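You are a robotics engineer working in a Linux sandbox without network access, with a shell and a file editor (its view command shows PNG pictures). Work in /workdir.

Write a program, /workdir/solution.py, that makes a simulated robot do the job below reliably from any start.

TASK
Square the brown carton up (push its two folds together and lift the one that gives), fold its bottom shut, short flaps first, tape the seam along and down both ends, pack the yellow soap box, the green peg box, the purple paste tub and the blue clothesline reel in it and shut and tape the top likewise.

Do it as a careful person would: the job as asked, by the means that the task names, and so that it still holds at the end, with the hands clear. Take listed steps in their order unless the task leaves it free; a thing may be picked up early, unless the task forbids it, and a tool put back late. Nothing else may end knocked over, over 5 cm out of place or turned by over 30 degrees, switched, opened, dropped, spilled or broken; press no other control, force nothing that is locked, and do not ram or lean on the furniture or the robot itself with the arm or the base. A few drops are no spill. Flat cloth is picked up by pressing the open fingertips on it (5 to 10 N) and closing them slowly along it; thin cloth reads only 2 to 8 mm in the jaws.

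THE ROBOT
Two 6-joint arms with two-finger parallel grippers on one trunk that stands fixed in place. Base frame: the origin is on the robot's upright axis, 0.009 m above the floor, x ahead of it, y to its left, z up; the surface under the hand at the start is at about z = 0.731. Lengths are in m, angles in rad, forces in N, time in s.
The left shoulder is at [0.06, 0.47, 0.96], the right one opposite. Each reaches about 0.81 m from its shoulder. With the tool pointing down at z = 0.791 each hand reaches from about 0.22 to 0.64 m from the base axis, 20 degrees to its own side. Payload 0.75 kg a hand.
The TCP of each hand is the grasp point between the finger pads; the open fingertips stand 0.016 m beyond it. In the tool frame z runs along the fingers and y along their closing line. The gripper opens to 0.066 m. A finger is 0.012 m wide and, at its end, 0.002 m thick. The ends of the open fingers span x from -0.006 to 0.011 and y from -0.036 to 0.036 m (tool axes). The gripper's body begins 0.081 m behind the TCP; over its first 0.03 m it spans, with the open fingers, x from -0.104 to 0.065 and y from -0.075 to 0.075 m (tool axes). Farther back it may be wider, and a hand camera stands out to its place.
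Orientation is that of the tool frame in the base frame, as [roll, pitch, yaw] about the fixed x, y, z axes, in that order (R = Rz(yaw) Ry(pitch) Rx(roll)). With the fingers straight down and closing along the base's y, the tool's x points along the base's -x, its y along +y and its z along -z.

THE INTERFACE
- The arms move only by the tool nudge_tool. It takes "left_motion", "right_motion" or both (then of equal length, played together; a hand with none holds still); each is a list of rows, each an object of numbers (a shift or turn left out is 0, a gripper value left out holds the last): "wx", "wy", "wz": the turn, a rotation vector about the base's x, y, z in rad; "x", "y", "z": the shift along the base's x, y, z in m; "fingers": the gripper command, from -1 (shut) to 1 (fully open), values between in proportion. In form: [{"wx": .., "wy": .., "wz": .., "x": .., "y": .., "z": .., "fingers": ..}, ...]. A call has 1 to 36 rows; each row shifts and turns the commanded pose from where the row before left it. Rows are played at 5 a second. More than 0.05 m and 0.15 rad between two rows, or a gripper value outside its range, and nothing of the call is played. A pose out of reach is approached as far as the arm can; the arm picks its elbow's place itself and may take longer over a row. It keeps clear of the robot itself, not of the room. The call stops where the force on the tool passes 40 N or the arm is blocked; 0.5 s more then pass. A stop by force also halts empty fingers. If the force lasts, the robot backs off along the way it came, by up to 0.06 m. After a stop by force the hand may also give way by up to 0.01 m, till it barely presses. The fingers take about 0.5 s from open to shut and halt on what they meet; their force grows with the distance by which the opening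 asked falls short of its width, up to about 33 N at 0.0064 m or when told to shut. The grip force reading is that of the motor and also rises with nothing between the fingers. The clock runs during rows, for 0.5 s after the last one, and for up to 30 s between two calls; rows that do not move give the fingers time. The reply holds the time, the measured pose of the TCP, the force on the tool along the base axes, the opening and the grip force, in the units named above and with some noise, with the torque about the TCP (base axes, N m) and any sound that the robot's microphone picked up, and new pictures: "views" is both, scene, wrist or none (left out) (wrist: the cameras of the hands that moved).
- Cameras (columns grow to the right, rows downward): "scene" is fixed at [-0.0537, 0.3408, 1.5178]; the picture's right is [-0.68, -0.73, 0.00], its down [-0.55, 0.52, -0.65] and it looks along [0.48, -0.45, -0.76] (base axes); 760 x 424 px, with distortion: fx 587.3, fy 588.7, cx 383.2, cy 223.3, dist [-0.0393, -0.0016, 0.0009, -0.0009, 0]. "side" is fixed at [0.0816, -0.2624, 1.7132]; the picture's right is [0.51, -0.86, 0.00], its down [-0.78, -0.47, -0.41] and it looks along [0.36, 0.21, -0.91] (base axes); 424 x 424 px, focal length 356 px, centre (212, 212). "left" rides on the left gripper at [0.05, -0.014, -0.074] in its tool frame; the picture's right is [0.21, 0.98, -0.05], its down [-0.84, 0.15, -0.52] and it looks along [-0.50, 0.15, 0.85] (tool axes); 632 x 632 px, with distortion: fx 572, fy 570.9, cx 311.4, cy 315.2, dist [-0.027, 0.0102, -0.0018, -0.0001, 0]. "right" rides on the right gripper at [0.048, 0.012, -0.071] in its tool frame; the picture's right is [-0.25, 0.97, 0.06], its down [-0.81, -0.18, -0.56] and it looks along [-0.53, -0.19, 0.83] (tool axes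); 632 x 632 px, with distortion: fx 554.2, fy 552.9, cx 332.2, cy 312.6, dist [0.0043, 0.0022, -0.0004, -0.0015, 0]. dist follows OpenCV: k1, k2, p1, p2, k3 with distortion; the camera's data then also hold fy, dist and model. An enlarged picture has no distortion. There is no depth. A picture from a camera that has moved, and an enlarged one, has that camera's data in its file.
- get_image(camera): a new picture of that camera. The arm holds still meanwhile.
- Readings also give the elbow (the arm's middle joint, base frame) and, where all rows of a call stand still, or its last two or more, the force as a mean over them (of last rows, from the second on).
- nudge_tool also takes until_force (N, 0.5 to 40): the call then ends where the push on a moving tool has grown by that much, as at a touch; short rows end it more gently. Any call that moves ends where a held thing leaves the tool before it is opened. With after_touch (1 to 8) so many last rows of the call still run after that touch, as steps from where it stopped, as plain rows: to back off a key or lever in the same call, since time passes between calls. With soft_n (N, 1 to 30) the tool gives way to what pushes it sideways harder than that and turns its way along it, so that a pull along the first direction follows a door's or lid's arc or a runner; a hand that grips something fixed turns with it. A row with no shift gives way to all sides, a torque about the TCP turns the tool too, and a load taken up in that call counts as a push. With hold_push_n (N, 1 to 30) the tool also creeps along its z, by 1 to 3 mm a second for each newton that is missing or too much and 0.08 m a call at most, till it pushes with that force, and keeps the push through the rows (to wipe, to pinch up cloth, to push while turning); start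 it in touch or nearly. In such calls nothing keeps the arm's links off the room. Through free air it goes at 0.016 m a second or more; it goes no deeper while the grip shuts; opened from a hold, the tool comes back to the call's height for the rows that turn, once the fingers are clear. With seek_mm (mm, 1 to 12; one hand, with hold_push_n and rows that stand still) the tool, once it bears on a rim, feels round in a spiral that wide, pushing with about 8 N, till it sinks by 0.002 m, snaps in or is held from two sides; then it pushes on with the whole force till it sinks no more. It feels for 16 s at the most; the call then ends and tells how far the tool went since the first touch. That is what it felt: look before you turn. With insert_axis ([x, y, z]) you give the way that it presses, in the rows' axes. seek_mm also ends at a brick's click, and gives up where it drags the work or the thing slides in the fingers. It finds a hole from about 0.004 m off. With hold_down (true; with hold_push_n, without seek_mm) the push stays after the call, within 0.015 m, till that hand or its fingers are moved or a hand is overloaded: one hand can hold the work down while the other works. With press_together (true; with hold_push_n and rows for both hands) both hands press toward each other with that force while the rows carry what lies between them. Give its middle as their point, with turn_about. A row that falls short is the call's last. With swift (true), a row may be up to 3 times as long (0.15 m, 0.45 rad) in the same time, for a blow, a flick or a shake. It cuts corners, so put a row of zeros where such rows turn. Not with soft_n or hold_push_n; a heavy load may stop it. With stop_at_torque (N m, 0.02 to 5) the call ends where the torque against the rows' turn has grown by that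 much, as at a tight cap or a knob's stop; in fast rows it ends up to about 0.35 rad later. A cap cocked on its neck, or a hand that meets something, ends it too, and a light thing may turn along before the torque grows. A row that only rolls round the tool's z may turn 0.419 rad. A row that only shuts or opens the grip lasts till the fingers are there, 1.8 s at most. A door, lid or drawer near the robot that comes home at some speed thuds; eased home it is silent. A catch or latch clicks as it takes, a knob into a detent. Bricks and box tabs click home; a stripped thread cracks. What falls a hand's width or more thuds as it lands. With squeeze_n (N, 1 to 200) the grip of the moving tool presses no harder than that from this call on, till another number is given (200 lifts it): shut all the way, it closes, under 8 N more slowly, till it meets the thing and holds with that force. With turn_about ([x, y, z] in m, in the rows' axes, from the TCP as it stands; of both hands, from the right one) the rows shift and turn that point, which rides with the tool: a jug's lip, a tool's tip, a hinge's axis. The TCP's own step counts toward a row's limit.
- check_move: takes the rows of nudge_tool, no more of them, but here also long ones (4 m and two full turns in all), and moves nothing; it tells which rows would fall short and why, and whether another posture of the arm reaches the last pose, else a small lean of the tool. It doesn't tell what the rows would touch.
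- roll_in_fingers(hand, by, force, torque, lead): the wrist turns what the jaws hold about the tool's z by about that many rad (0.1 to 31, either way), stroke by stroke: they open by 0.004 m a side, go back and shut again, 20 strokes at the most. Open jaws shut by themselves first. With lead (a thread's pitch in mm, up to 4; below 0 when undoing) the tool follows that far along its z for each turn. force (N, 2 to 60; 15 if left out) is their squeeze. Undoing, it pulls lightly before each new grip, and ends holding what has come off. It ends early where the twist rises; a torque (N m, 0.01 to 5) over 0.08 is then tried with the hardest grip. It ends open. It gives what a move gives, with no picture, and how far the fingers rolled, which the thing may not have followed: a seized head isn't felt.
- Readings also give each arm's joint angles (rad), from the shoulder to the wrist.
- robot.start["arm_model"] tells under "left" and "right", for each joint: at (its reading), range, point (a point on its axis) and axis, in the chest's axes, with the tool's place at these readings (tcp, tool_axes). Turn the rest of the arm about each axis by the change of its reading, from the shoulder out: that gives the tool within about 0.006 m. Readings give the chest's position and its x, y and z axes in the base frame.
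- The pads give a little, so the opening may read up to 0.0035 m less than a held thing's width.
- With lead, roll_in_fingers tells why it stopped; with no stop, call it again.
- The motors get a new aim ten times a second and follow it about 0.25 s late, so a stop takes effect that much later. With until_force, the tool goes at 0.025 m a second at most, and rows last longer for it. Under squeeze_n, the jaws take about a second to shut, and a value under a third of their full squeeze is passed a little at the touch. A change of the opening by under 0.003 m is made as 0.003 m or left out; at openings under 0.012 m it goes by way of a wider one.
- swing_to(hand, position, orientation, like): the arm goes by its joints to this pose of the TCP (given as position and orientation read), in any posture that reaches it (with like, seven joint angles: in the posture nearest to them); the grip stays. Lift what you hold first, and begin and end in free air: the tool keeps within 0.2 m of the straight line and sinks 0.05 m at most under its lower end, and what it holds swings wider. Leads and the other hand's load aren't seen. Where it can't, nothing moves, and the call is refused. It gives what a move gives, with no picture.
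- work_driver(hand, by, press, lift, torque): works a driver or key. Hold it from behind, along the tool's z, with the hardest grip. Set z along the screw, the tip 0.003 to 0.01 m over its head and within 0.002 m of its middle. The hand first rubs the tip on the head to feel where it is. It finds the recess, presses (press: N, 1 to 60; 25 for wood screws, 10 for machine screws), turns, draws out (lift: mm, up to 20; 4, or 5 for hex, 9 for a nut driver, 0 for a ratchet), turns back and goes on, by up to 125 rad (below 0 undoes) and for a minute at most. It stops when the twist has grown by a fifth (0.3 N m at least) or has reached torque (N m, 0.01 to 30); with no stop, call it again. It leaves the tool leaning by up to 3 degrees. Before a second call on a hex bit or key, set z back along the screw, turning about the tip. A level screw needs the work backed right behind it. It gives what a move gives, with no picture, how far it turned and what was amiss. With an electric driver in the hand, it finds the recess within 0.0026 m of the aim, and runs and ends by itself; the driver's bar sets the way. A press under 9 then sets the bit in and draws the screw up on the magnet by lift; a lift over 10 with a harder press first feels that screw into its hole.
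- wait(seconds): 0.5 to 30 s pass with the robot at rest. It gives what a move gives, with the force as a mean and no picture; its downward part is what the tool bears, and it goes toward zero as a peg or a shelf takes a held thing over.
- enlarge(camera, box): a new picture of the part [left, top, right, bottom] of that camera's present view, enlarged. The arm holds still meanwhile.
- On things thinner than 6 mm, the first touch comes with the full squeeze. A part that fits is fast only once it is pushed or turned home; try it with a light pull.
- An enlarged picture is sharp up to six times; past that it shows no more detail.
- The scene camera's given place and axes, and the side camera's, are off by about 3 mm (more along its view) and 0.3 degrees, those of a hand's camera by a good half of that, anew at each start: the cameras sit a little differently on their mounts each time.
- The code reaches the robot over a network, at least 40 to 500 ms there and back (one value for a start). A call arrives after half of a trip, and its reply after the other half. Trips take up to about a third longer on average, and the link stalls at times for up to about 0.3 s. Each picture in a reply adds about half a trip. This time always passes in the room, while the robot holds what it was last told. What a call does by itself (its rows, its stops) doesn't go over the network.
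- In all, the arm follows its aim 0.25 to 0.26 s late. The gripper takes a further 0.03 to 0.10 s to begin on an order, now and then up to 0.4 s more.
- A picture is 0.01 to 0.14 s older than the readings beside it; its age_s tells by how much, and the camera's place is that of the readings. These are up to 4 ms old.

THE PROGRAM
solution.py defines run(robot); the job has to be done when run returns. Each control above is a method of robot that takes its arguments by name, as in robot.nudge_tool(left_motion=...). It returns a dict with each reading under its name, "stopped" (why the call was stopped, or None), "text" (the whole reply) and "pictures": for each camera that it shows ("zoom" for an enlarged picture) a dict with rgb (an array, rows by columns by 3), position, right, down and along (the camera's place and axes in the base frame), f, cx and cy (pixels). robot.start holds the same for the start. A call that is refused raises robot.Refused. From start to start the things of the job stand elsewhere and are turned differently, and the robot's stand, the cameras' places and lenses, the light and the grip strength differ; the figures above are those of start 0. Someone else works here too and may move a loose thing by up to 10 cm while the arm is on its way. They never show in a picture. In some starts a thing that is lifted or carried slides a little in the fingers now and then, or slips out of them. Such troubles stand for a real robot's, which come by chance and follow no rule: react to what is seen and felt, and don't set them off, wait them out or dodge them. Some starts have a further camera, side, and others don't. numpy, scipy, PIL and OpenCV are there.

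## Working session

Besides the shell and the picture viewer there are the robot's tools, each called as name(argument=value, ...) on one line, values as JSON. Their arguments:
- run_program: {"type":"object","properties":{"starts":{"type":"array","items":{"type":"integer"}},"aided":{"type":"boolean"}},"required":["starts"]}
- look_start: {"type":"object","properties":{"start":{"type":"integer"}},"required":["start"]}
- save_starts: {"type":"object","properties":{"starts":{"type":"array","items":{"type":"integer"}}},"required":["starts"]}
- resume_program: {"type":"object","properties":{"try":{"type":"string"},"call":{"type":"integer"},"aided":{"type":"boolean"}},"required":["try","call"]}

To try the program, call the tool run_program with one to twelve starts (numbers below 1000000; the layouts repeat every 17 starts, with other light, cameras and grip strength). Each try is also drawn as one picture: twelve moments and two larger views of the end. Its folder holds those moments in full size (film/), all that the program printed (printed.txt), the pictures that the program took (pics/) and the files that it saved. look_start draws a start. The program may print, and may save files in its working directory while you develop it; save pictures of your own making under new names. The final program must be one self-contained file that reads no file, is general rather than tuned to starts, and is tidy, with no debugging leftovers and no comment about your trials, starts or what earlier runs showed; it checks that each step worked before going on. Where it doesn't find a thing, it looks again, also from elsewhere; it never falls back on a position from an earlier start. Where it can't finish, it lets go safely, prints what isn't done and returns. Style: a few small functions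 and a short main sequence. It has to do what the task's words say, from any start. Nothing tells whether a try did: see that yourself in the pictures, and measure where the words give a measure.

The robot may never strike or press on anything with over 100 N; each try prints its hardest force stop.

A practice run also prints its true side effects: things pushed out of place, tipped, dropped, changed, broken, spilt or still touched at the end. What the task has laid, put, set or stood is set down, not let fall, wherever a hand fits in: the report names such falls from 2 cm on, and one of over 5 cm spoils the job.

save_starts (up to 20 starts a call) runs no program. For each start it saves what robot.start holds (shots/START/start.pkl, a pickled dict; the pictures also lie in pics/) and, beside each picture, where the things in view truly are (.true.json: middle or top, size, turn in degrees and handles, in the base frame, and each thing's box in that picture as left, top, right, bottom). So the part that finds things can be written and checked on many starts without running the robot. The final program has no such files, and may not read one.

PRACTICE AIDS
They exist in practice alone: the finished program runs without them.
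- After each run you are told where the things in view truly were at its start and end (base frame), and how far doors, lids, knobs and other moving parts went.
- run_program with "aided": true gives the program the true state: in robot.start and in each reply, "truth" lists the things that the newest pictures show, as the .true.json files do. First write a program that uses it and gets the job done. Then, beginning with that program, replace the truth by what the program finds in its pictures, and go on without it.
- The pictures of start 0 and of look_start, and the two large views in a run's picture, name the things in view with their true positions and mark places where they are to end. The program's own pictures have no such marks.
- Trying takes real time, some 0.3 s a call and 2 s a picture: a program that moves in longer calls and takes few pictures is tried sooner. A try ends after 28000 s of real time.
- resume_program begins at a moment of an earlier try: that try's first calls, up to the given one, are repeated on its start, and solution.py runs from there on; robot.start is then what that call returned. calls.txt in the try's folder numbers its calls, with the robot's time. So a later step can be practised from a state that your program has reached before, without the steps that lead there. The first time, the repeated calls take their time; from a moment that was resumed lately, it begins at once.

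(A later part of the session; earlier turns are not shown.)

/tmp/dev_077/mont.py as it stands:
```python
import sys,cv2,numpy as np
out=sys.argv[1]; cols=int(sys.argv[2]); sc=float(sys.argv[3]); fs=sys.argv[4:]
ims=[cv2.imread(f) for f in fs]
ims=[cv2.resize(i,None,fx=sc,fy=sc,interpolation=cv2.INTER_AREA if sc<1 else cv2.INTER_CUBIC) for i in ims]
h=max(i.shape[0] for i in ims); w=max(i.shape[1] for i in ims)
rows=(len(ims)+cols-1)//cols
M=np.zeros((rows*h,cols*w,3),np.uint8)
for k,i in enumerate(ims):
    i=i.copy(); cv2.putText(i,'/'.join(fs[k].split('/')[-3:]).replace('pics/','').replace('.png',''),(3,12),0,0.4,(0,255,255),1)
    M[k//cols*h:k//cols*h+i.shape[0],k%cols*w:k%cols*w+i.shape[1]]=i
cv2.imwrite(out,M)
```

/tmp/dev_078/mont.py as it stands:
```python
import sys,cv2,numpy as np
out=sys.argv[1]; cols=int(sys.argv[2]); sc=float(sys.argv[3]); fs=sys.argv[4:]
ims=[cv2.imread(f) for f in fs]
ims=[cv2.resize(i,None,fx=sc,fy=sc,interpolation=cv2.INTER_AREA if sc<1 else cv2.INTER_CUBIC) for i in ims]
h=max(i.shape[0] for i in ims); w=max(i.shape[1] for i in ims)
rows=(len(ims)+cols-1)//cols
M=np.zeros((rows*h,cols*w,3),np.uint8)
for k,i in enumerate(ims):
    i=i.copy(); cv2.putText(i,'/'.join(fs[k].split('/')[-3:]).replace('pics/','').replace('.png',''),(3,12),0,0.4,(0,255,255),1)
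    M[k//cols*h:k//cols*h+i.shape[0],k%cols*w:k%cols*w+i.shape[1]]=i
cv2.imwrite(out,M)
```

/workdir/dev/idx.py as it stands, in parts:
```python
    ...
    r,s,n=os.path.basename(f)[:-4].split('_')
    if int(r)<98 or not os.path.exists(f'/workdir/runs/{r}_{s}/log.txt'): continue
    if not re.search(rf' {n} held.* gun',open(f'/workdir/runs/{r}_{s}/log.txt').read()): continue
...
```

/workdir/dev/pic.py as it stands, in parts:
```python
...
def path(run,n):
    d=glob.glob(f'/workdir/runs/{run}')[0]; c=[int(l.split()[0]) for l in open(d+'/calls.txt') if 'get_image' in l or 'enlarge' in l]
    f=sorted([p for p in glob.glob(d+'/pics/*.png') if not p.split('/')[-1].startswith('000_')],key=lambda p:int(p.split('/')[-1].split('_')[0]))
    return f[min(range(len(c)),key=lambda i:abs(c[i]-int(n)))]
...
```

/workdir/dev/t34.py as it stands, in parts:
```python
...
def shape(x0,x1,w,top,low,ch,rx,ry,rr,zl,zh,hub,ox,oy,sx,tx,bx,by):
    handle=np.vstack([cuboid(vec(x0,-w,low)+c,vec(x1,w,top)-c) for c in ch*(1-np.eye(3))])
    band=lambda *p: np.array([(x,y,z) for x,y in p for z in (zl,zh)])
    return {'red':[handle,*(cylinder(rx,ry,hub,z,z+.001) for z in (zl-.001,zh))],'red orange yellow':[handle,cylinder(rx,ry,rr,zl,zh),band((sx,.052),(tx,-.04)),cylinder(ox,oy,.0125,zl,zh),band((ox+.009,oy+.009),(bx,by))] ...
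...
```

```bash
cd /workdir; ls runs/137_start136/film; ls runs/137_start137/pics | grep png | tail -120 | tr '\n' ' '; sed -n 156,535p dev/job2.py
```

```text
00_0s.png
01_48s.png
02_88s.png
03_154s.png
04_260s.png
05_418s.png
06_616s.png
07_827s.png
08_1018s.png
09_1237s.png
10_1550s.png
11_1833s.png
488_zoom.png 489_zoom.png 490_left.png 491_right.png 494_scene.png 495_side.png 496_left.png 497_right.png 499_scene.png 500_side.png 501_left.png 502_right.png 504_scene.png 505_side.png 506_left.png 507_right.png 509_scene.png 510_side.png 511_left.png 512_right.png 517_zoom.png 518_zoom.png 519_left.png 520_right.png 521_zoom.png 522_zoom.png 523_left.png 524_right.png 526_scene.png 527_side.png 528_left.png 529_right.png 531_scene.png 532_side.png 533_left.png 534_right.png 536_scene.png 537_side.png 538_left.png 539_right.png 541_scene.png 542_side.png 543_left.png 544_right.png 549_zoom.png 550_zoom.png 551_left.png 552_right.png 553_zoom.png 554_zoom.png 555_left.png 556_right.png 558_scene.png 559_side.png 560_left.png 561_right.png 563_scene.png 564_side.png 565_left.png 566_right.png 568_scene.png 569_side.png 570_left.png 571_right.png 573_scene.png 574_side.png 575_left.png 576_right.png 581_zoom.png 582_zoom.png 583_left.png 584_right.png 585_zoom.png 586_zoom.png 587_left.png 588_right.png 590_scene.png 591_side.png 592_left.png 593_right.png 595_scene.png 596_side.png 597_left.png 598_right.png 600_scene.png 601_side.png 602_left.png 603_right.png 605_scene.png 606_side.png 607_left.png 608_right.png 613_zoom.png 614_zoom.png 615_left.png 616_right.png 617_zoom.png 618_zoom.png 619_left.png 620_right.png 622_scene.png 623_side.png 624_left.png 625_right.png 627_scene.png 628_side.png 629_left.png 630_right.png 632_scene.png 633_side.png 634_left.png 635_right.png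 637_scene.png 638_side.png 639_left.png 640_right.png 642_scene.png 643_side.png 644_left.png 645_right.png # ---------------------------------------------------------------- taping

def gun_grip(slant=30):
    """The tool's pose on the gun. The more the fingers slant along the handle, the firmer they hold it."""
    return pose(.048 * X, rot(Y, -slant) @ aim(0, 90, 180)) @ pose(.006 * Z)


def gun_strokes(bench, G, held, spare=0):
    """The fingers come down on the handle and tip the gun up on its nose, first letting it swivel to the slant of `held`."""
    corners, pivot = np.vstack(gun_shape()['red orange yellow']) - .005 * Z, pose(.048 * X)
    inward = unit(vec(*Arm('right').shoulder[:2], G[2, 3]) - G[:3, 3])
    shifts = .15 * G[:3, 0], NONE, .3 * inward, -.25 * inward

    def stroke(slant, turn, shift, way, tip):
        swivel = rot(Y, np.degrees(np.arcsin(held[0, 2])) - slant)
        tips = [*blend(pose(), pose(R=swivel), (0, .5)), *blend(pose(R=swivel), pose(R=rot(rot(Z, way) @ Y, tip)), (0, .3, .6, 1))]
        poses = [pose(shift * (1 - T[2, 2])) @ G @ pivot @ pose(R=rot(Z, turn)) @ T @ inv(pivot) for T in tips]
        poses = [pose((G[2, 3] - .029 + spare * (.3 - T[2, 0]) - place(T, corners)[:, 2].min()) * Z) @ T @ grip
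                 for T, grip in zip(poses, blend(gun_grip(slant), held, (0, .5, 1, 1, 1, 1)))]
        cost = abs(slant - 20) / 40 + abs(turn) / 10 + 4 * norm(shift - shifts[0]) + abs(way) / 100 + (72 - tip) / 10
        cost += 3 * bench.peril(place(poses[-1] @ inv(held), [ROLL]))[0]
        return cost, [pose(.08 * Z) @ poses[0]] + poses + [pose(.04 * Z) @ poses[-1]]
    return [stroke(*numbers) for numbers in product((0, 15, 28), (0, 8, -8, 16, -16), shifts, (0, 40, -40), (72, 55))]


def gun_poses(K, held, places):
    """Tool poses from the roller's place on the carton and the gun's elevation and swing."""
    def tool(y, z, elevation, swing=0):
        R = rot(Z, swing) @ rot(X, elevation) @ np.transpose([-Y, Z, -X])
        return K @ pose((0, y, z), R) @ pose(-ROLLER) @ held
    return [tool(*numbers) for numbers in places]


def right_end_strokes(K, held):
    def stroke(e):
        dabs = ((-.156, -.028, e), (-.13, -.04, e), (-.152, .002, e), (-.13, -.009, e), (-.152, 0, e))
        return gun_poses(K, held, [(-.17, .04, 105), *dabs, (-.145, .034, e), (-.11, .036, 100)])
    return [((130 - e) / 10, stroke(e)) for e in (130, 120, 108)]


def top_strokes(K, held, first=0):
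    way = [(-.1, .034), (-.1, .018)] + [(y, .0145) for y in np.linspace(-.075, .106, 8)]
    return [(abs(e - 91) / 6, gun_poses(K, held, [(y, z, e) for y, z in way[first:]])) for e in (91, 84, 98, 76)]


def left_end_strokes(K, held):
    def stroke(e, swing):
        first = np.interp(e, (21, 35), (-.015, -.01))
        way = ((.125, .028, 68), (.146, .024, 48), (.147, first + .001, e + 10), (.13, first, e), (.13, -.032, e), (.13, -.048, e + 4),
               (.146, -.046, e + 14), (.135, -.046, 58), (.16, -.045, 58), (.15, .06, 75))
        return gun_poses(K, held, [(*numbers, swing) for numbers in way])
    return [((e - 5) / 10 + swing / 1.5, stroke(e, swing)) for e, swing in product((5, 10, 15, 21, 28, 35), (0, 3, 6))]


def steady_strokes(K):
    """One left finger presses on the far flap, as near to the carton's middle as the gun's way allows."""
    def stroke(spot, R):
        return [K @ tip_at((*spot, z) - .033 * R[:, 1], R) for z in (.03, .004)]
    return [(25 * spot[1] + abs(down - 25) / 20, stroke(spot, aim(turn - 90, down, roll))) for spot, turn, down, roll in product(
        ((.055, .02), (.065, .04), (.068, .065), (.068, .095)), (-8, -19, -30), (16, 25, 35), (-120, -105))]


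def hoist_strokes(G, sign):
    """The fingers raise the end of the handle till the gun hangs from them; `sign` is that of their y in the gun's axes."""
    def stroke(first, last, shift):
        turned = level(G @ pose(R=rot(Z, 90 - 90 * sign)), 0)[:3, :3] @ aim(0, 90)
        way = [(0, .08, first), (0, 0, first)] + [(a, 0, first + (last - first) * a / 78) for a in (15, 35, 55, 68, 78)]
        return [pose(place(G, -.025 * X) + shift * (1 - cos) + (.272 * sin + .029 * (cos - 1) + up) * Z, rot(across, pitch) @ turned)
                @ pose(-.007 * Z) for a, up, pitch in way + [(78, .03, last), (78, .03, last + 30)] for cos, _, sin in rot(Y, a)[:1]]

    across, inward = np.cross(Z, G[:3, 0]), unit(vec(*Arm('right').shoulder[:2], G[2, 3]) - G[:3, 3])
    return [(abs(first) / 40 + abs(last + 15) / 60 + 3 * norm(shift - .27 * G[:3, 0]), stroke(first, last, shift))
            for first, last, shift in product((0, 25, -25), (-15, 15, -45, 40, -70), (.27 * G[:3, 0], .1 * G[:3, 0] + .1 * inward))]


def topple_strokes(G, side):
    """The fingers take the top of the roll and tip the gun beyond its balance, to that side of its z."""
    def stroke(pitch, sign):
        R = rot(across, pitch) @ np.transpose([sign * np.cross(Z, across), sign * across, -Z])
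        poses = [foot @ pose(R=rot(np.cross(Z, across), a)) @ inv(foot) @ tip_at(hub - .033 * R[:, 2], R) for a in (0, 16, 32, 48)]
        return [poses[0] @ pose(-.07 * Z), poses[0] @ pose(-.03 * Z), *poses, poses[-1] @ pose(-.05 * Z)]

    hub, across = place(G, ROLL), side * G[:3, 2]
    foot = pose(hub - .05 * Z + .027 * across)
    return [(abs(pitch) / 40, stroke(pitch, sign)) for pitch, sign in product((0, 25, -25, 45, -45), (1, -1))]


def hold_gun(bench):
    """Sees how the gun lies in the fingers; it may have swivelled round their pads or slid along them."""
    guesses = [gun_grip() @ pose((.01 - slid) * Z, rot(Y, swivel)) @ pose(-.01 * Z)
               for swivel, slid in product((0, -15, 15, 32), (0, .015))]
    return bench.check_grip(bench.things['gun'], ROLLER, guesses)


def find_gun(bench):
    """Looks for the gun anywhere on the table, lying on either face or standing on either edge."""
    def fitted(R, turn):
        gun.T = pose((*spot, bench.table + max(.028, -(corners @ R[2]).min())), R)
        return bench.discover(gun, views, radius, range(turn, turn + 180, 10)), gun.T, gun.support

    gun, corners = bench.things['gun'], np.vstack(gun_shape()['red orange yellow'])
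    rests = np.eye(3), rot(Y, -3.5) @ rot(X, 180), rot(Y, -21) @ rot(X, -90), rot(Y, -7) @ rot(X, 90)
    spots = [(gun.T[:2, 3], .3), ((.42, -.75), .3), ((.38, -.5), .3), ((.35, -.1), .3)]
    while spots:
        spot, radius = spots.pop(0)
        gun.T = gun.T if radius < .3 else pose((spot[0] - .1, spot[1], bench.table))
        with suppress(Failed):
            bench.watch('right', gun, down=60, distance=.35 + radius / 2)
        views = bench.views(gun, False)
        sure, gun.T, _ = max((fitted(R, turn) for R, turn in product(rests, (0, 180))), key=lambda seen: seen[2])
        bench.show(gun, f'found {sure:.2f} up{gun.T[2, 1:3].round()}')  # dev
        if sure > .65 and radius < .3:
            return
        if sure > .4 and radius == .3:
            spots.insert(0, (gun.T[:2, 3], .15))
    raise Failed('the gun is not to be seen')


def hoist_gun(bench):
    """Lets the gun dangle from the end of its handle and lays it down right side up; gives False if it gets no hold."""
    def laying(G):
        return [(cost, poses[:0:-1]) for cost, poses in hoist_strokes(G, sign)[::2]]

    def costs(G):
        yield bench.crowding(gun, .03)
        yield bench.rate('right', laying(G), .05, ('gun',))
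        yield bench.rate('right', gun_strokes(bench, G, gun_grip()), .05, ('gun',), 0)

    gun = bench.things['gun']
    sign = min((1, -1), key=lambda s: bench.rate('right', hoist_strokes(gun.T, s), .062, ('gun',)))
    G = bench.best_place(gun, [(5 * np.hypot(x, y) + abs(turn) / 60, pose((x, y, 0)) @ gun.home @ pose(R=rot(Z, turn)))
                               for x, y, turn in product((0, -.06, .06), (0, -.06, .06), (0, -30, 30))], costs)
    stroke = bench.approach('right', gun, lambda: hoist_strokes(gun.T, sign), .062)
    if not (bench.can('right', [(0, stroke)], .062, gun) and grip_handle(bench, stroke[1])):
        return False
    bench.carry('right', gun, .3)
    bench.move(dict(right=stroke[2:]), .08, push=dict(right=NONE))
    across = sign * bench.tool('right')[:3, 1]
    gun.T = pose(place(bench.tool('right'), .007 * Z) - .025 * Z, np.transpose([-Z, across, np.cross(across, Z)]))
    bench.carry('right', gun, .4)
    bench.check_grip(gun)
    lay_gun(bench, bench.go('right', laying(G), but=('table',), enough=-1), G)
    return True


def topple_gun(bench):
    """Tips over a gun that stands on edge, right side up if there is room for that."""
    def cost(side):
        fallen = Thing('gun', gun_shape, gun.T @ pose(.08 * side * Z))
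        return side + bench.crowding(fallen, .01) + bench.rate('right', topple_strokes(gun.T, side), .066, ('gun',), .003)

    gun = bench.things['gun']
    best = min((-1, 1), key=cost)
    stroke = bench.approach('right', gun, lambda: topple_strokes(gun.T, best), .066)
    bench.follow(dict(right=stroke[1:3]), 3, .04)
    bench.grip(dict(right=.046))
    bench.move(dict(right=stroke[3:-1]), .05, push=dict(right=NONE))
    bench.grip(dict(right=.066))
    bench.move(dict(right=stroke[-1:]), .05)


def righting_strokes(G):
    return [stroke for side in (1, -1) for stroke in (hoist_strokes if round(G[2, 2]) else topple_strokes)(G, side)]


def slide_gun(bench):
    """Drags the gun toward where there is room to right it."""
    def costs(G):
        yield 10 * norm(place(G - gun.home, ROLL))
        yield bench.crowding(gun, .04)
        yield min(bench.rate('right', righting_strokes(G), .062, ('gun', 'table'), .025), 12)

    gun = bench.things['gun']
    G = bench.best_place(gun, [(0, pose(rot(Z, way) @ X * .09) @ gun.T) for way in range(0, 360, 30)], costs)
    top = place(inv(gun.T), place(gun.T, ROLL) + (.027 if round(gun.T[2, 2]) else .054) * Z)
    bench.drag('right', gun, top, place(G, top), 9)


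def right_gun(bench):
    """Finds a gun that may have fallen, and slides, tips or turns it over till it can be taken."""
    gun = bench.things['gun']
    for _ in range(6):
        find_gun(bench)
        if gun.T[2, 2] > .5 and bench.can('right', gun_strokes(bench, gun.T, gun_grip()), .05, gun, -.002):
            return
        if not bench.can('right', righting_strokes(gun.T), .062, gun):
            slide_gun(bench)
        elif not round(gun.T[2, 2]):
            topple_gun(bench)
        elif hoist_gun(bench):
            return
        else:
            slide_gun(bench)
    raise Failed('the gun lies where it cannot be taken')


def grip_handle(bench, T):
    """Lowers the right hand to T and shuts it loosely; if the handle is not there, it draws back and gives False."""
    bench.follow(dict(right=[pose(.035 * Z) @ T]), 3)
    if bench.follow(dict(right=[pose(.005 * Z) @ T, T]), 3, .04) and norm(bench.lag('right')) < .01:
        bench.grip(dict(right=0), squeeze_n=12)
        if .018 < bench.width('right') < .034:
            return True
    bench.grip(dict(right=.05), squeeze_n=200)
    bench.leave('right', pose(), .08 * Z)
    return False


def take_gun(bench):
    gun = bench.things['gun']
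    if gun.astray:
        right_gun(bench)
    for _ in range(3):
        stroke = bench.approach('right', gun, lambda: gun_strokes(bench, gun.T, gun_grip()), .05)
        if grip_handle(bench, stroke[1]):
            break
    else:
        raise Failed('the gun cannot be gripped')
    gun.home, gun.astray = gun.T if gun.home is None else gun.home, True
    bench.carry('right', gun, .25)
    bench.move(dict(right=stroke[2:4]), .06, push=dict(right=NONE))
    bench.grip(dict(right=0), squeeze_n=200)
    gun.T = bench.measured('right') @ inv(gun_grip())
    bench.carry('right', gun, .4, (.12, .015, 0))
    bench.move(dict(right=stroke[4:]), .08)
    hold_gun(bench)


def lay_gun(bench, stroke, G):
    """Lowers the gun along the stroke till it rests at G, and lets go."""
    gun = bench.things['gun']
    bench.move(dict(right=stroke[1:]), .05)
    bench.follow(dict(right=[pose(-.004 * Z) @ stroke[-1]]), 2, .03, -5 * Z)
    bench.release(gun, .05, G[2, 3])
    bench.leave('right', G, .09 * Z)
    gun.T = G
    bench.look(gun)
    if norm(place(gun.T - G, .094 * X)) > .035 or abs(heading(inv(G) @ gun.T)) > 24:
        raise Failed('the gun does not lie in its place')
    gun.astray = False


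def put_gun(bench, G):
    for _ in range(2):
        stroke = bench.go('right', [(cost, poses[:0:-1]) for cost, poses in gun_strokes(bench, G, hold_gun(bench), .014)], but=(), enough=-.003)
    lay_gun(bench, stroke, G)


def roll(bench, normal, force, poses):
    """Leads the roller through the poses on a face; gives at how many of them tape was heard to unroll.

    While none is heard, it presses harder. On a wall the gun may twist down in the jaws, which prises them open
    and lets it swivel; the wrist makes up for both.
    """
    def twisted():
        return np.clip((bench.width('right') - .0218) / .00025, 0, 16) * norm(normal[:2])

    arm, sunk, laid = bench.arms['right'], 0, []
    for T in poses:
        bench.heard, spot, sway = '', place(T, arm.push_at), T[:3, :3] @ np.cross(Z, arm.push_at)
        due = not laid or norm(spot - laid[-1]) > .024
        for _ in range(8):
            turn = twisted()
            righting = pose(R=rot(Z, np.copysign(turn, sway[2])) @ rot(np.cross(arm.push_at, Z), .25 * turn))
            bench.follow(dict(right=[pose(sunk * normal) @ T @ righting]), 3, .04, force * normal)
            give, short = normal @ arm.give() @ normal, bench.lag('right') @ normal
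            slack = np.radians(twisted() - turn) * abs(sway @ normal)
            print(f'{force + short / give:.0f}N{(sunk - short - slack) * 1e3:.0f}t{twisted():.0f}', end=' ')  # dev
            if 'rip' in bench.heard or not due or short > 1.9 * give or turn > 15 or sunk - short - slack > .014:
                sunk -= max(short - .15 * force * give, 0)
                if twisted() < turn + 3:
                    break
            else:
                sunk += np.clip(give - short, .002, .011) - slack
        laid += [spot] * ('rip' in bench.heard)
        bench.rolled(T is poses[-1])  # dev
    return len(laid)


def trim_gun(bench):
    """Sees how the gun hangs in the fingers. If it has swivelled, a looser grip lets it swing back."""
    held, here = hold_gun(bench), bench.tool('right')
    if place(held, .01 * Z)[2] > -.003:
        raise Failed('the gun has slid in the fingers')
    if held[0, 2] > gun_grip(40)[0, 2]:
        G = pose(.01 * Z) @ here @ inv(held)
        stroke = bench.onward('right', [(abs(turn) / 10, [G @ pose(.045 * Z, rot(Z, turn)) @ gun_grip(6), G @ gun_grip()])
                                        for turn in (0, 12, -12)])
        bench.move(dict(right=stroke[:1]))
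        for squeeze in (12, 200):
            bench.grip(dict(right=0), squeeze_n=squeeze)
        bench.move(dict(right=stroke[1:]))
        held = hold_gun(bench)
    return held


def tape_right_end(bench):
    """Dabs the tape on the right end, low down and near the top."""
    held, K = trim_gun(bench), see_carton(bench)
    if held[0, 2] < gun_grip(10)[0, 2]:
        raise Failed('the gun has swung round in the fingers')
    end = bench.onward('right', right_end_strokes(K, held))
    bench.move(dict(right=end[:2]))
    for on, off in (end[2:4], end[4:6]):
        roll(bench, K[:3, 1], 4.5, [on])
        bench.move(dict(right=[off]), .05, push=dict(right=NONE))
    bench.move(dict(right=end[6:]), .06)


def tape_seam(bench):
    """Runs the gun along the seam; the left hand leaves it once the tape holds the flaps."""
    K = see_carton(bench)
    top = bench.onward('right', top_strokes(K, hold_gun(bench)))
    bench.follow(dict(right=top[:1] * 2), 3)
    if roll(bench, -Z, 8, top[1:5]) < 2:
        raise Failed('the tape does not stick')
    bench.leave('left', K, (0, 0, .04), (.12, .15, .1))
    roll(bench, -Z, 8, bench.onward('right', top_strokes(see_carton(bench), hold_gun(bench), 5)))
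    bench.leave('right', K, .015 * Z)


def tape_left_end(bench):
    """Runs the gun down the left end while the left hand steadies the carton, and cuts the tape."""
    held, K = trim_gun(bench), see_carton(bench)
    end = bench.onward('right', left_end_strokes(K, held))
    bench.move(dict(right=end[:2]), .06)
    bench.follow(dict(right=end[2:3] * 2), 2, .05)
    steady = bench.go('left', steady_strokes(K), .066, enough=.02, other=bench.swept('right', end[3:7]))
    bench.follow(dict(left=steady[1:]), 3)
    bench.press(dict(left=bench.arms['left'].push - 19 * Z))
    roll(bench, -K[:3, 1], 2.5, end[3:4])
    roll(bench, -K[:3, 1], 4.5, end[3:6])
    bench.move(dict(right=end[6:7]), .05, push=dict(right=NONE))
    bench.leave('left', K, (0, 0, .04), (.12, .15, .1))
    bench.move(dict(right=end[7:]), .06)


def tape_tints(K, view):
    """How much more orange than the card at either side each spot is, along the seam and down both ends."""
    spots = [(vec(0, y, .002), Z) for y in np.linspace(-.108, .108, 19)]
    spots += [(vec(0, .122 * side, z), side * Y) for side, z in product((-1, 1), (-.013, -.024, -.034))]
    uv = view.project(place(K, [[spot + x * X for x in (-.05, -.012, .012, .05)] for spot, _ in spots]))
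    orange, eye = sample(ndimage.uniform_filter(view.chroma @ (.5, -.85), 5), uv), place(inv(K), view.T[:3, 3])
    seen = (orange > .2).all(1) & [unit(eye - spot) @ normal > .2 for spot, normal in spots]
    return orange @ (-.5, .5, .5, -.5) * seen


def taped_spots(bench, K):
    seen = np.max([tape_tints(K, view) for view in bench.views(bench.things['carton'])], 0) > .14  # dev
    print('   taped', seen.mean().round(2)); return seen  # dev
    return np.max([tape_tints(K, view) for view in bench.views(bench.things['carton'])], 0) > .14


def is_taped(bench):
    """Looks at both ends, from more places if need be, till tape has been seen at every spot."""
    carton, taped = bench.things['carton'], False
    for more, down in ((0, 40), (-30, 25), (30, 52)):
        for hand, turn in (('right', 40), ('left', 0)):
            end = Thing('end', partial(box_shape, 'orange'), carton.T @ pose((0, .13 * bench.arms[hand].side, -.05)), (.1, .002, .05))
            bench.watch(hand, end, turn + more, down=down, distance=.35)
        taped |= taped_spots(bench, see_carton(bench, 90, 90, 90))
        if taped.all():
            return True
    return False


def tape(bench, rest):
    """Tapes the upper seam unless an earlier attempt has done so, and lays the gun at `rest`."""
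    if bench.arms['left'].holds_seam or not is_taped(bench):
        keep_in_reach(bench)
        if not bench.arms['left'].holds_seam:
            hold_seam(bench, bench.go('left', seam_strokes(see_carton(bench)), .066)[1:])
        take_gun(bench)
        K, held = bench.things['carton'].T, gun_grip(34)
        bench.go('right', [(a + b, end + top) for (a, end), (b, top) in product(right_end_strokes(K, held), top_strokes(K, held))])
        tape_right_end(bench)
        tape_seam(bench)
        tape_left_end(bench)
    else:
        take_gun(bench)
```

View /workdir/runs/137_start137/film.png

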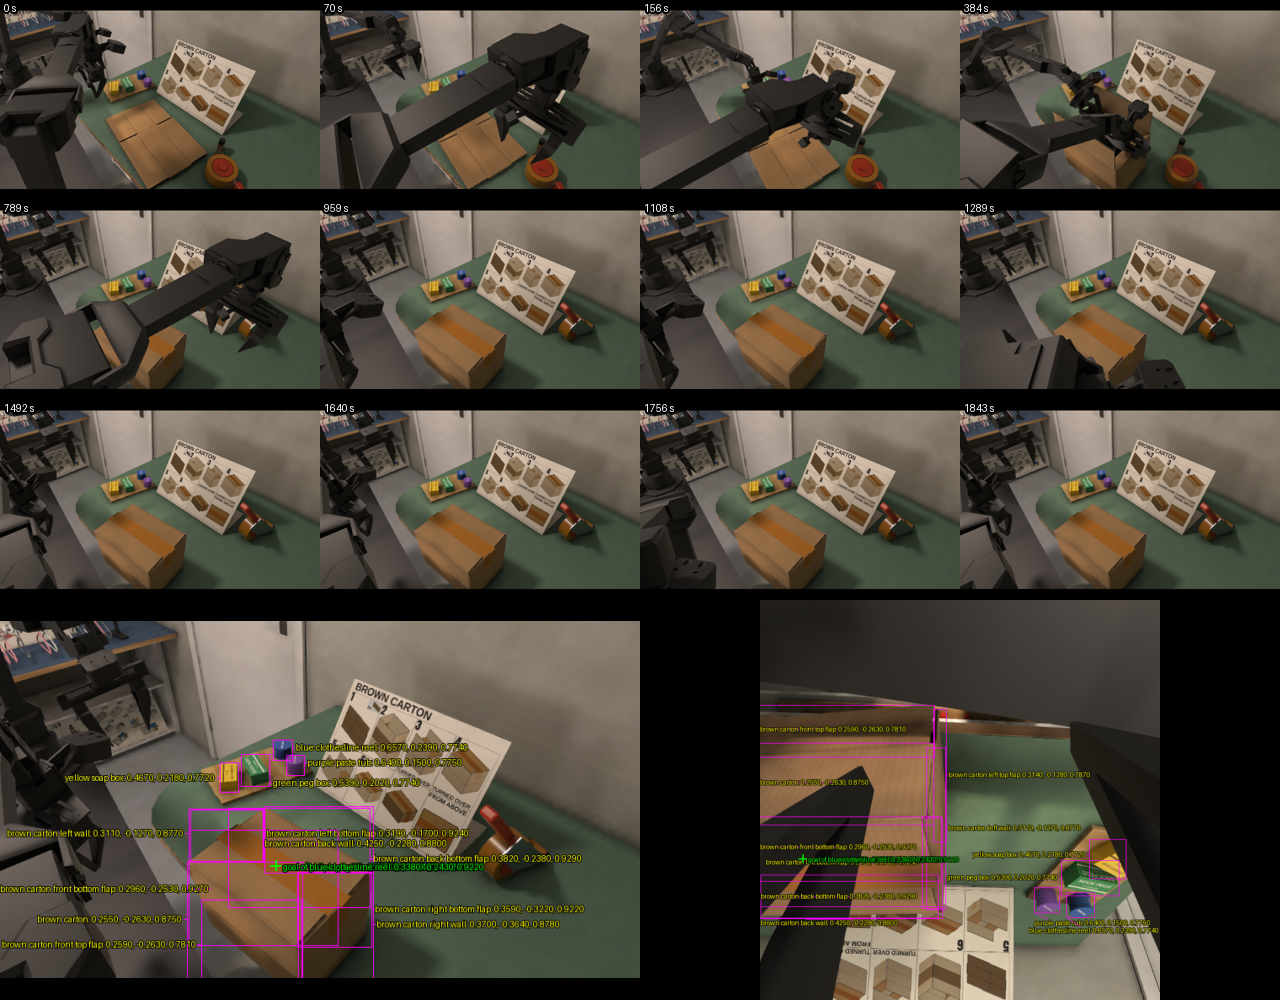

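```bash
cd /workdir && awk '$3=="get_image"||$3=="enlarge"{n++; printf "%s:%s:%s ", $1,$2,$3=="enlarge"?"z":"i"; next} {printf "%s:%s:%s ", $1,$2,substr($3,1,1)}' runs/137_start137/calls.txt | tr ' ' '\n' | sed -n 300,400p | tr '\n' ' '; echo; ls runs/137_start137/pics | grep png | awk -F_ '$1>300 && $1<440' | tr '\n' ' '; cat dev/mont.py | head -20
```

```text
300:647.4:s 301:648.8:s 302:649.5:s 303:650.7:s 304:654.0:s 305:654.1:s 306:654.2:s 307:654.3:s 308:654.8:s 309:654.9:s 310:655.0:s 311:655.1:s 312:663.8:s 313:664.6:s 314:665.8:s 315:666.5:s 316:667.9:s 317:669.3:s 318:670.6:s 319:672.2:s 320:675.0:s 321:675.0:s 322:675.1:s 323:675.2:s 324:675.7:s 325:675.8:s 326:675.9:s 327:676.0:s 328:684.7:s 329:686.1:s 330:687.4:s 331:688.8:s 332:690.2:s 333:691.6:s 334:692.4:s 335:692.5:s 336:692.6:s 337:692.7:s 338:698.0:s 339:698.2:s 340:698.3:s 341:702.5:s 342:704.8:s 343:705.6:s 344:712.9:s 345:714.1:s 346:716.3:s 347:717.6:s 348:718.6:s 349:719.4:s 350:720.1:s 351:721.1:s 352:722.2:s 353:723.0:s 354:724.2:s 355:725.1:s 356:727.3:s 357:729.8:s 358:732.5:s 359:737.7:s 360:737.7:s 361:737.9:s 362:738.0:s 363:752.3:s 364:753.0:s 365:754.2:s 366:755.4:s 367:756.5:s 368:757.9:s 369:766.9:s 370:771.5:s 371:776.1:s 372:776.9:s 373:782.0:s 374:782.7:s 375:782.8:s 376:782.9:s 377:783.0:s 378:783.1:s 379:783.7:s 380:783.8:s 381:783.9:s 382:784.0:s 383:788.6:s 384:788.6:s 385:788.8:s 386:788.9:s 387:789.0:s 388:821.4:s 389:821.4:s 390:821.5:s 391:821.6:s 392:821.8:s 393:849.5:s 394:849.5:s 395:849.6:s 396:849.8:s 397:849.9:s 398:869.4:s 399:869.4:s 400:869.5:s 
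301_left.png 302_right.png 303_zoom.png 304_zoom.png 305_left.png 306_right.png 309_zoom.png 310_zoom.png 312_left.png 313_right.png 321_zoom.png 322_zoom.png 323_left.png 324_right.png 326_zoom.png 327_zoom.png 328_left.png 329_right.png 330_zoom.png 332_zoom.png 333_left.png 341_zoom.png 342_zoom.png 343_left.png 344_zoom.png 345_zoom.png 346_left.png 347_right.png 357_zoom.png 358_zoom.png 359_left.png 360_zoom.png 362_zoom.png 363_left.png 364_right.png 372_zoom.png 373_zoom.png 374_right.png 375_zoom.png 376_zoom.png 377_left.png 398_zoom.png 399_zoom.png 400_right.png 414_zoom.png 415_zoom.png 416_left.png 417_right.png 418_zoom.png 419_zoom.png 420_left.png 421_right.png 423_scene.png 424_side.png 425_left.png 426_right.png 428_scene.png 429_side.png 430_left.png 431_right.png 433_scene.png 434_side.png 435_left.png 436_right.png 438_scene.png 439_side.png import sys,cv2,numpy as np
out=sys.argv[1]; cols=int(sys.argv[2]); sc=float(sys.argv[3]); fs=sys.argv[4:]
import os; os.path.exists(out) and os.remove(out)
ims=[cv2.imread(f) for f in fs]
ims=[cv2.resize(i,None,fx=sc,fy=sc,interpolation=cv2.INTER_AREA if sc<1 else cv2.INTER_CUBIC) for i in ims]
h=max(i.shape[0] for i in ims); w=max(i.shape[1] for i in ims)
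rows=(len(ims)+cols-1)//cols
M=np.zeros((rows*h,cols*w,3),np.uint8)
for k,i in enumerate(ims):
    i=i.copy(); cv2.putText(i,'/'.join(fs[k].split('/')[-3:]).replace('pics/','').replace('.png',''),(3,12),0,0.4,(0,255,255),1)
    M[k//cols*h:k//cols*h+i.shape[0],k%cols*w:k%cols*w+i.shape[1]]=i
cv2.imwrite(out,M)
```

```bash
cd /workdir && sed -n 356,390p runs/137_start137/calls.txt | awk '{printf "%s:%s:%s ",$1,$2,$4}'; cd runs/137_start137/pics; python3 /workdir/dev/mont.py /tmp/m.png 4 .5 375_zoom.png 376_zoom.png 377_left.png 374_right.png 398_zoom.png 399_zoom.png 400_right.png 414_zoom.png 415_zoom.png 417_right.png 423_scene.png 426_right.png
```

```text
356:727.3:nudge_tool 357:729.8:nudge_tool 358:732.5:nudge_tool 359:737.7:nudge_tool 360:737.7:enlarge 361:737.9:enlarge 362:738.0:get_image 363:752.3:nudge_tool 364:753.0:nudge_tool 365:754.2:nudge_tool 366:755.4:nudge_tool 367:756.5:nudge_tool 368:757.9:nudge_tool 369:766.9:nudge_tool 370:771.5:nudge_tool 371:776.1:nudge_tool 372:776.9:swing_to 373:782.0:nudge_tool 374:782.7:swing_to 375:782.8:enlarge 376:782.9:enlarge 377:783.0:get_image 378:783.1:get_image 379:783.7:enlarge 380:783.8:enlarge 381:783.9:get_image 382:784.0:get_image 383:788.6:nudge_tool 384:788.6:get_image 385:788.8:get_image 386:788.9:get_image 387:789.0:get_image 388:821.4:nudge_tool 389:821.4:get_image 390:821.5:get_image 
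```

View /tmp/m.png

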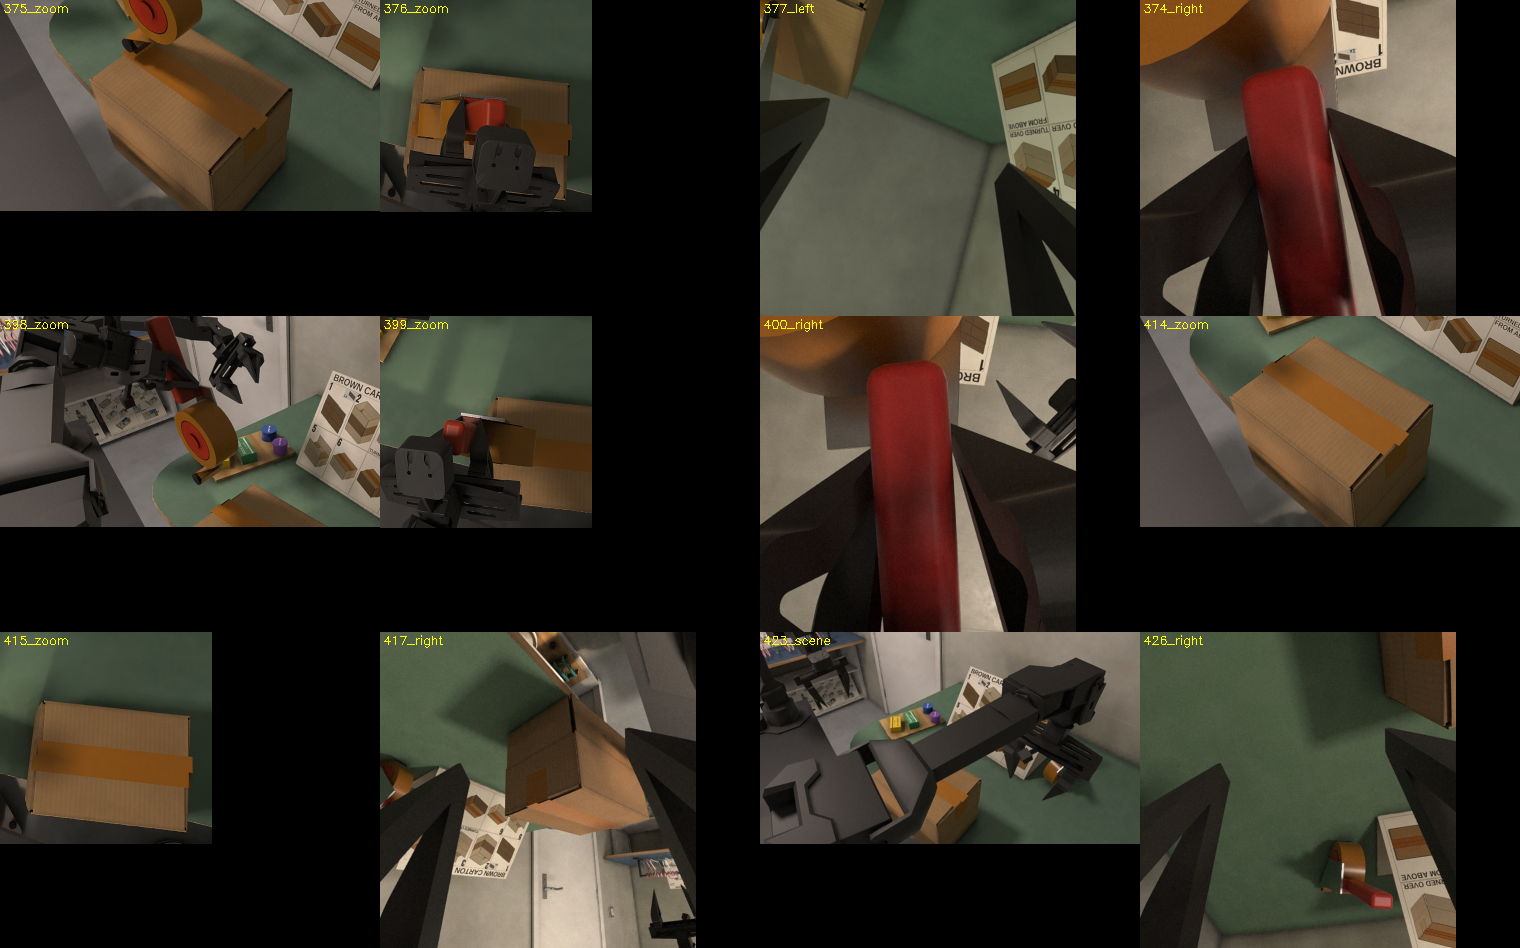

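```bash
cd /workdir && cat > dev/ends.py <<'E'
import sys,glob,os,subprocess
out=sys.argv[1]; fs=[]
for r in sys.argv[2:]:
    d=f'/workdir/runs/{r}'
    fs+=[sorted(glob.glob(d+'/film/*.png'))[-1]]+[sorted(glob.glob(d+f'/pics/*_{c}.png'),key=lambda f:int(os.path.basename(f).split('_')[0]))[-1] for c in ('left','right')]
import cv2,numpy as np
ims=[]
for f in fs:
    i=cv2.imread(f); h=260; i=cv2.resize(i,(int(i.shape[1]*h/i.shape[0]),h),interpolation=cv2.INTER_AREA)
    if i.shape[1]>300: i=i[:,50:350].copy()
    cv2.putText(i,f.split('/')[3][-8:]+f[-9:-4],(3,14),0,.45,(0,255,255),1); ims.append(i)
while len(ims)%6: ims.append(np.zeros_like(ims[-3]))
cv2.imwrite(out,np.vstack([np.hstack(ims[k:k+6]) for k in range(0,len(ims),6)]))
E
python3 dev/ends.py /tmp/e1.png 137_start{136,138,139,140,141,142}; python3 dev/ends.py /tmp/e2.png 137_start{143,144,145,146,147}
```

```text
(no output)
```

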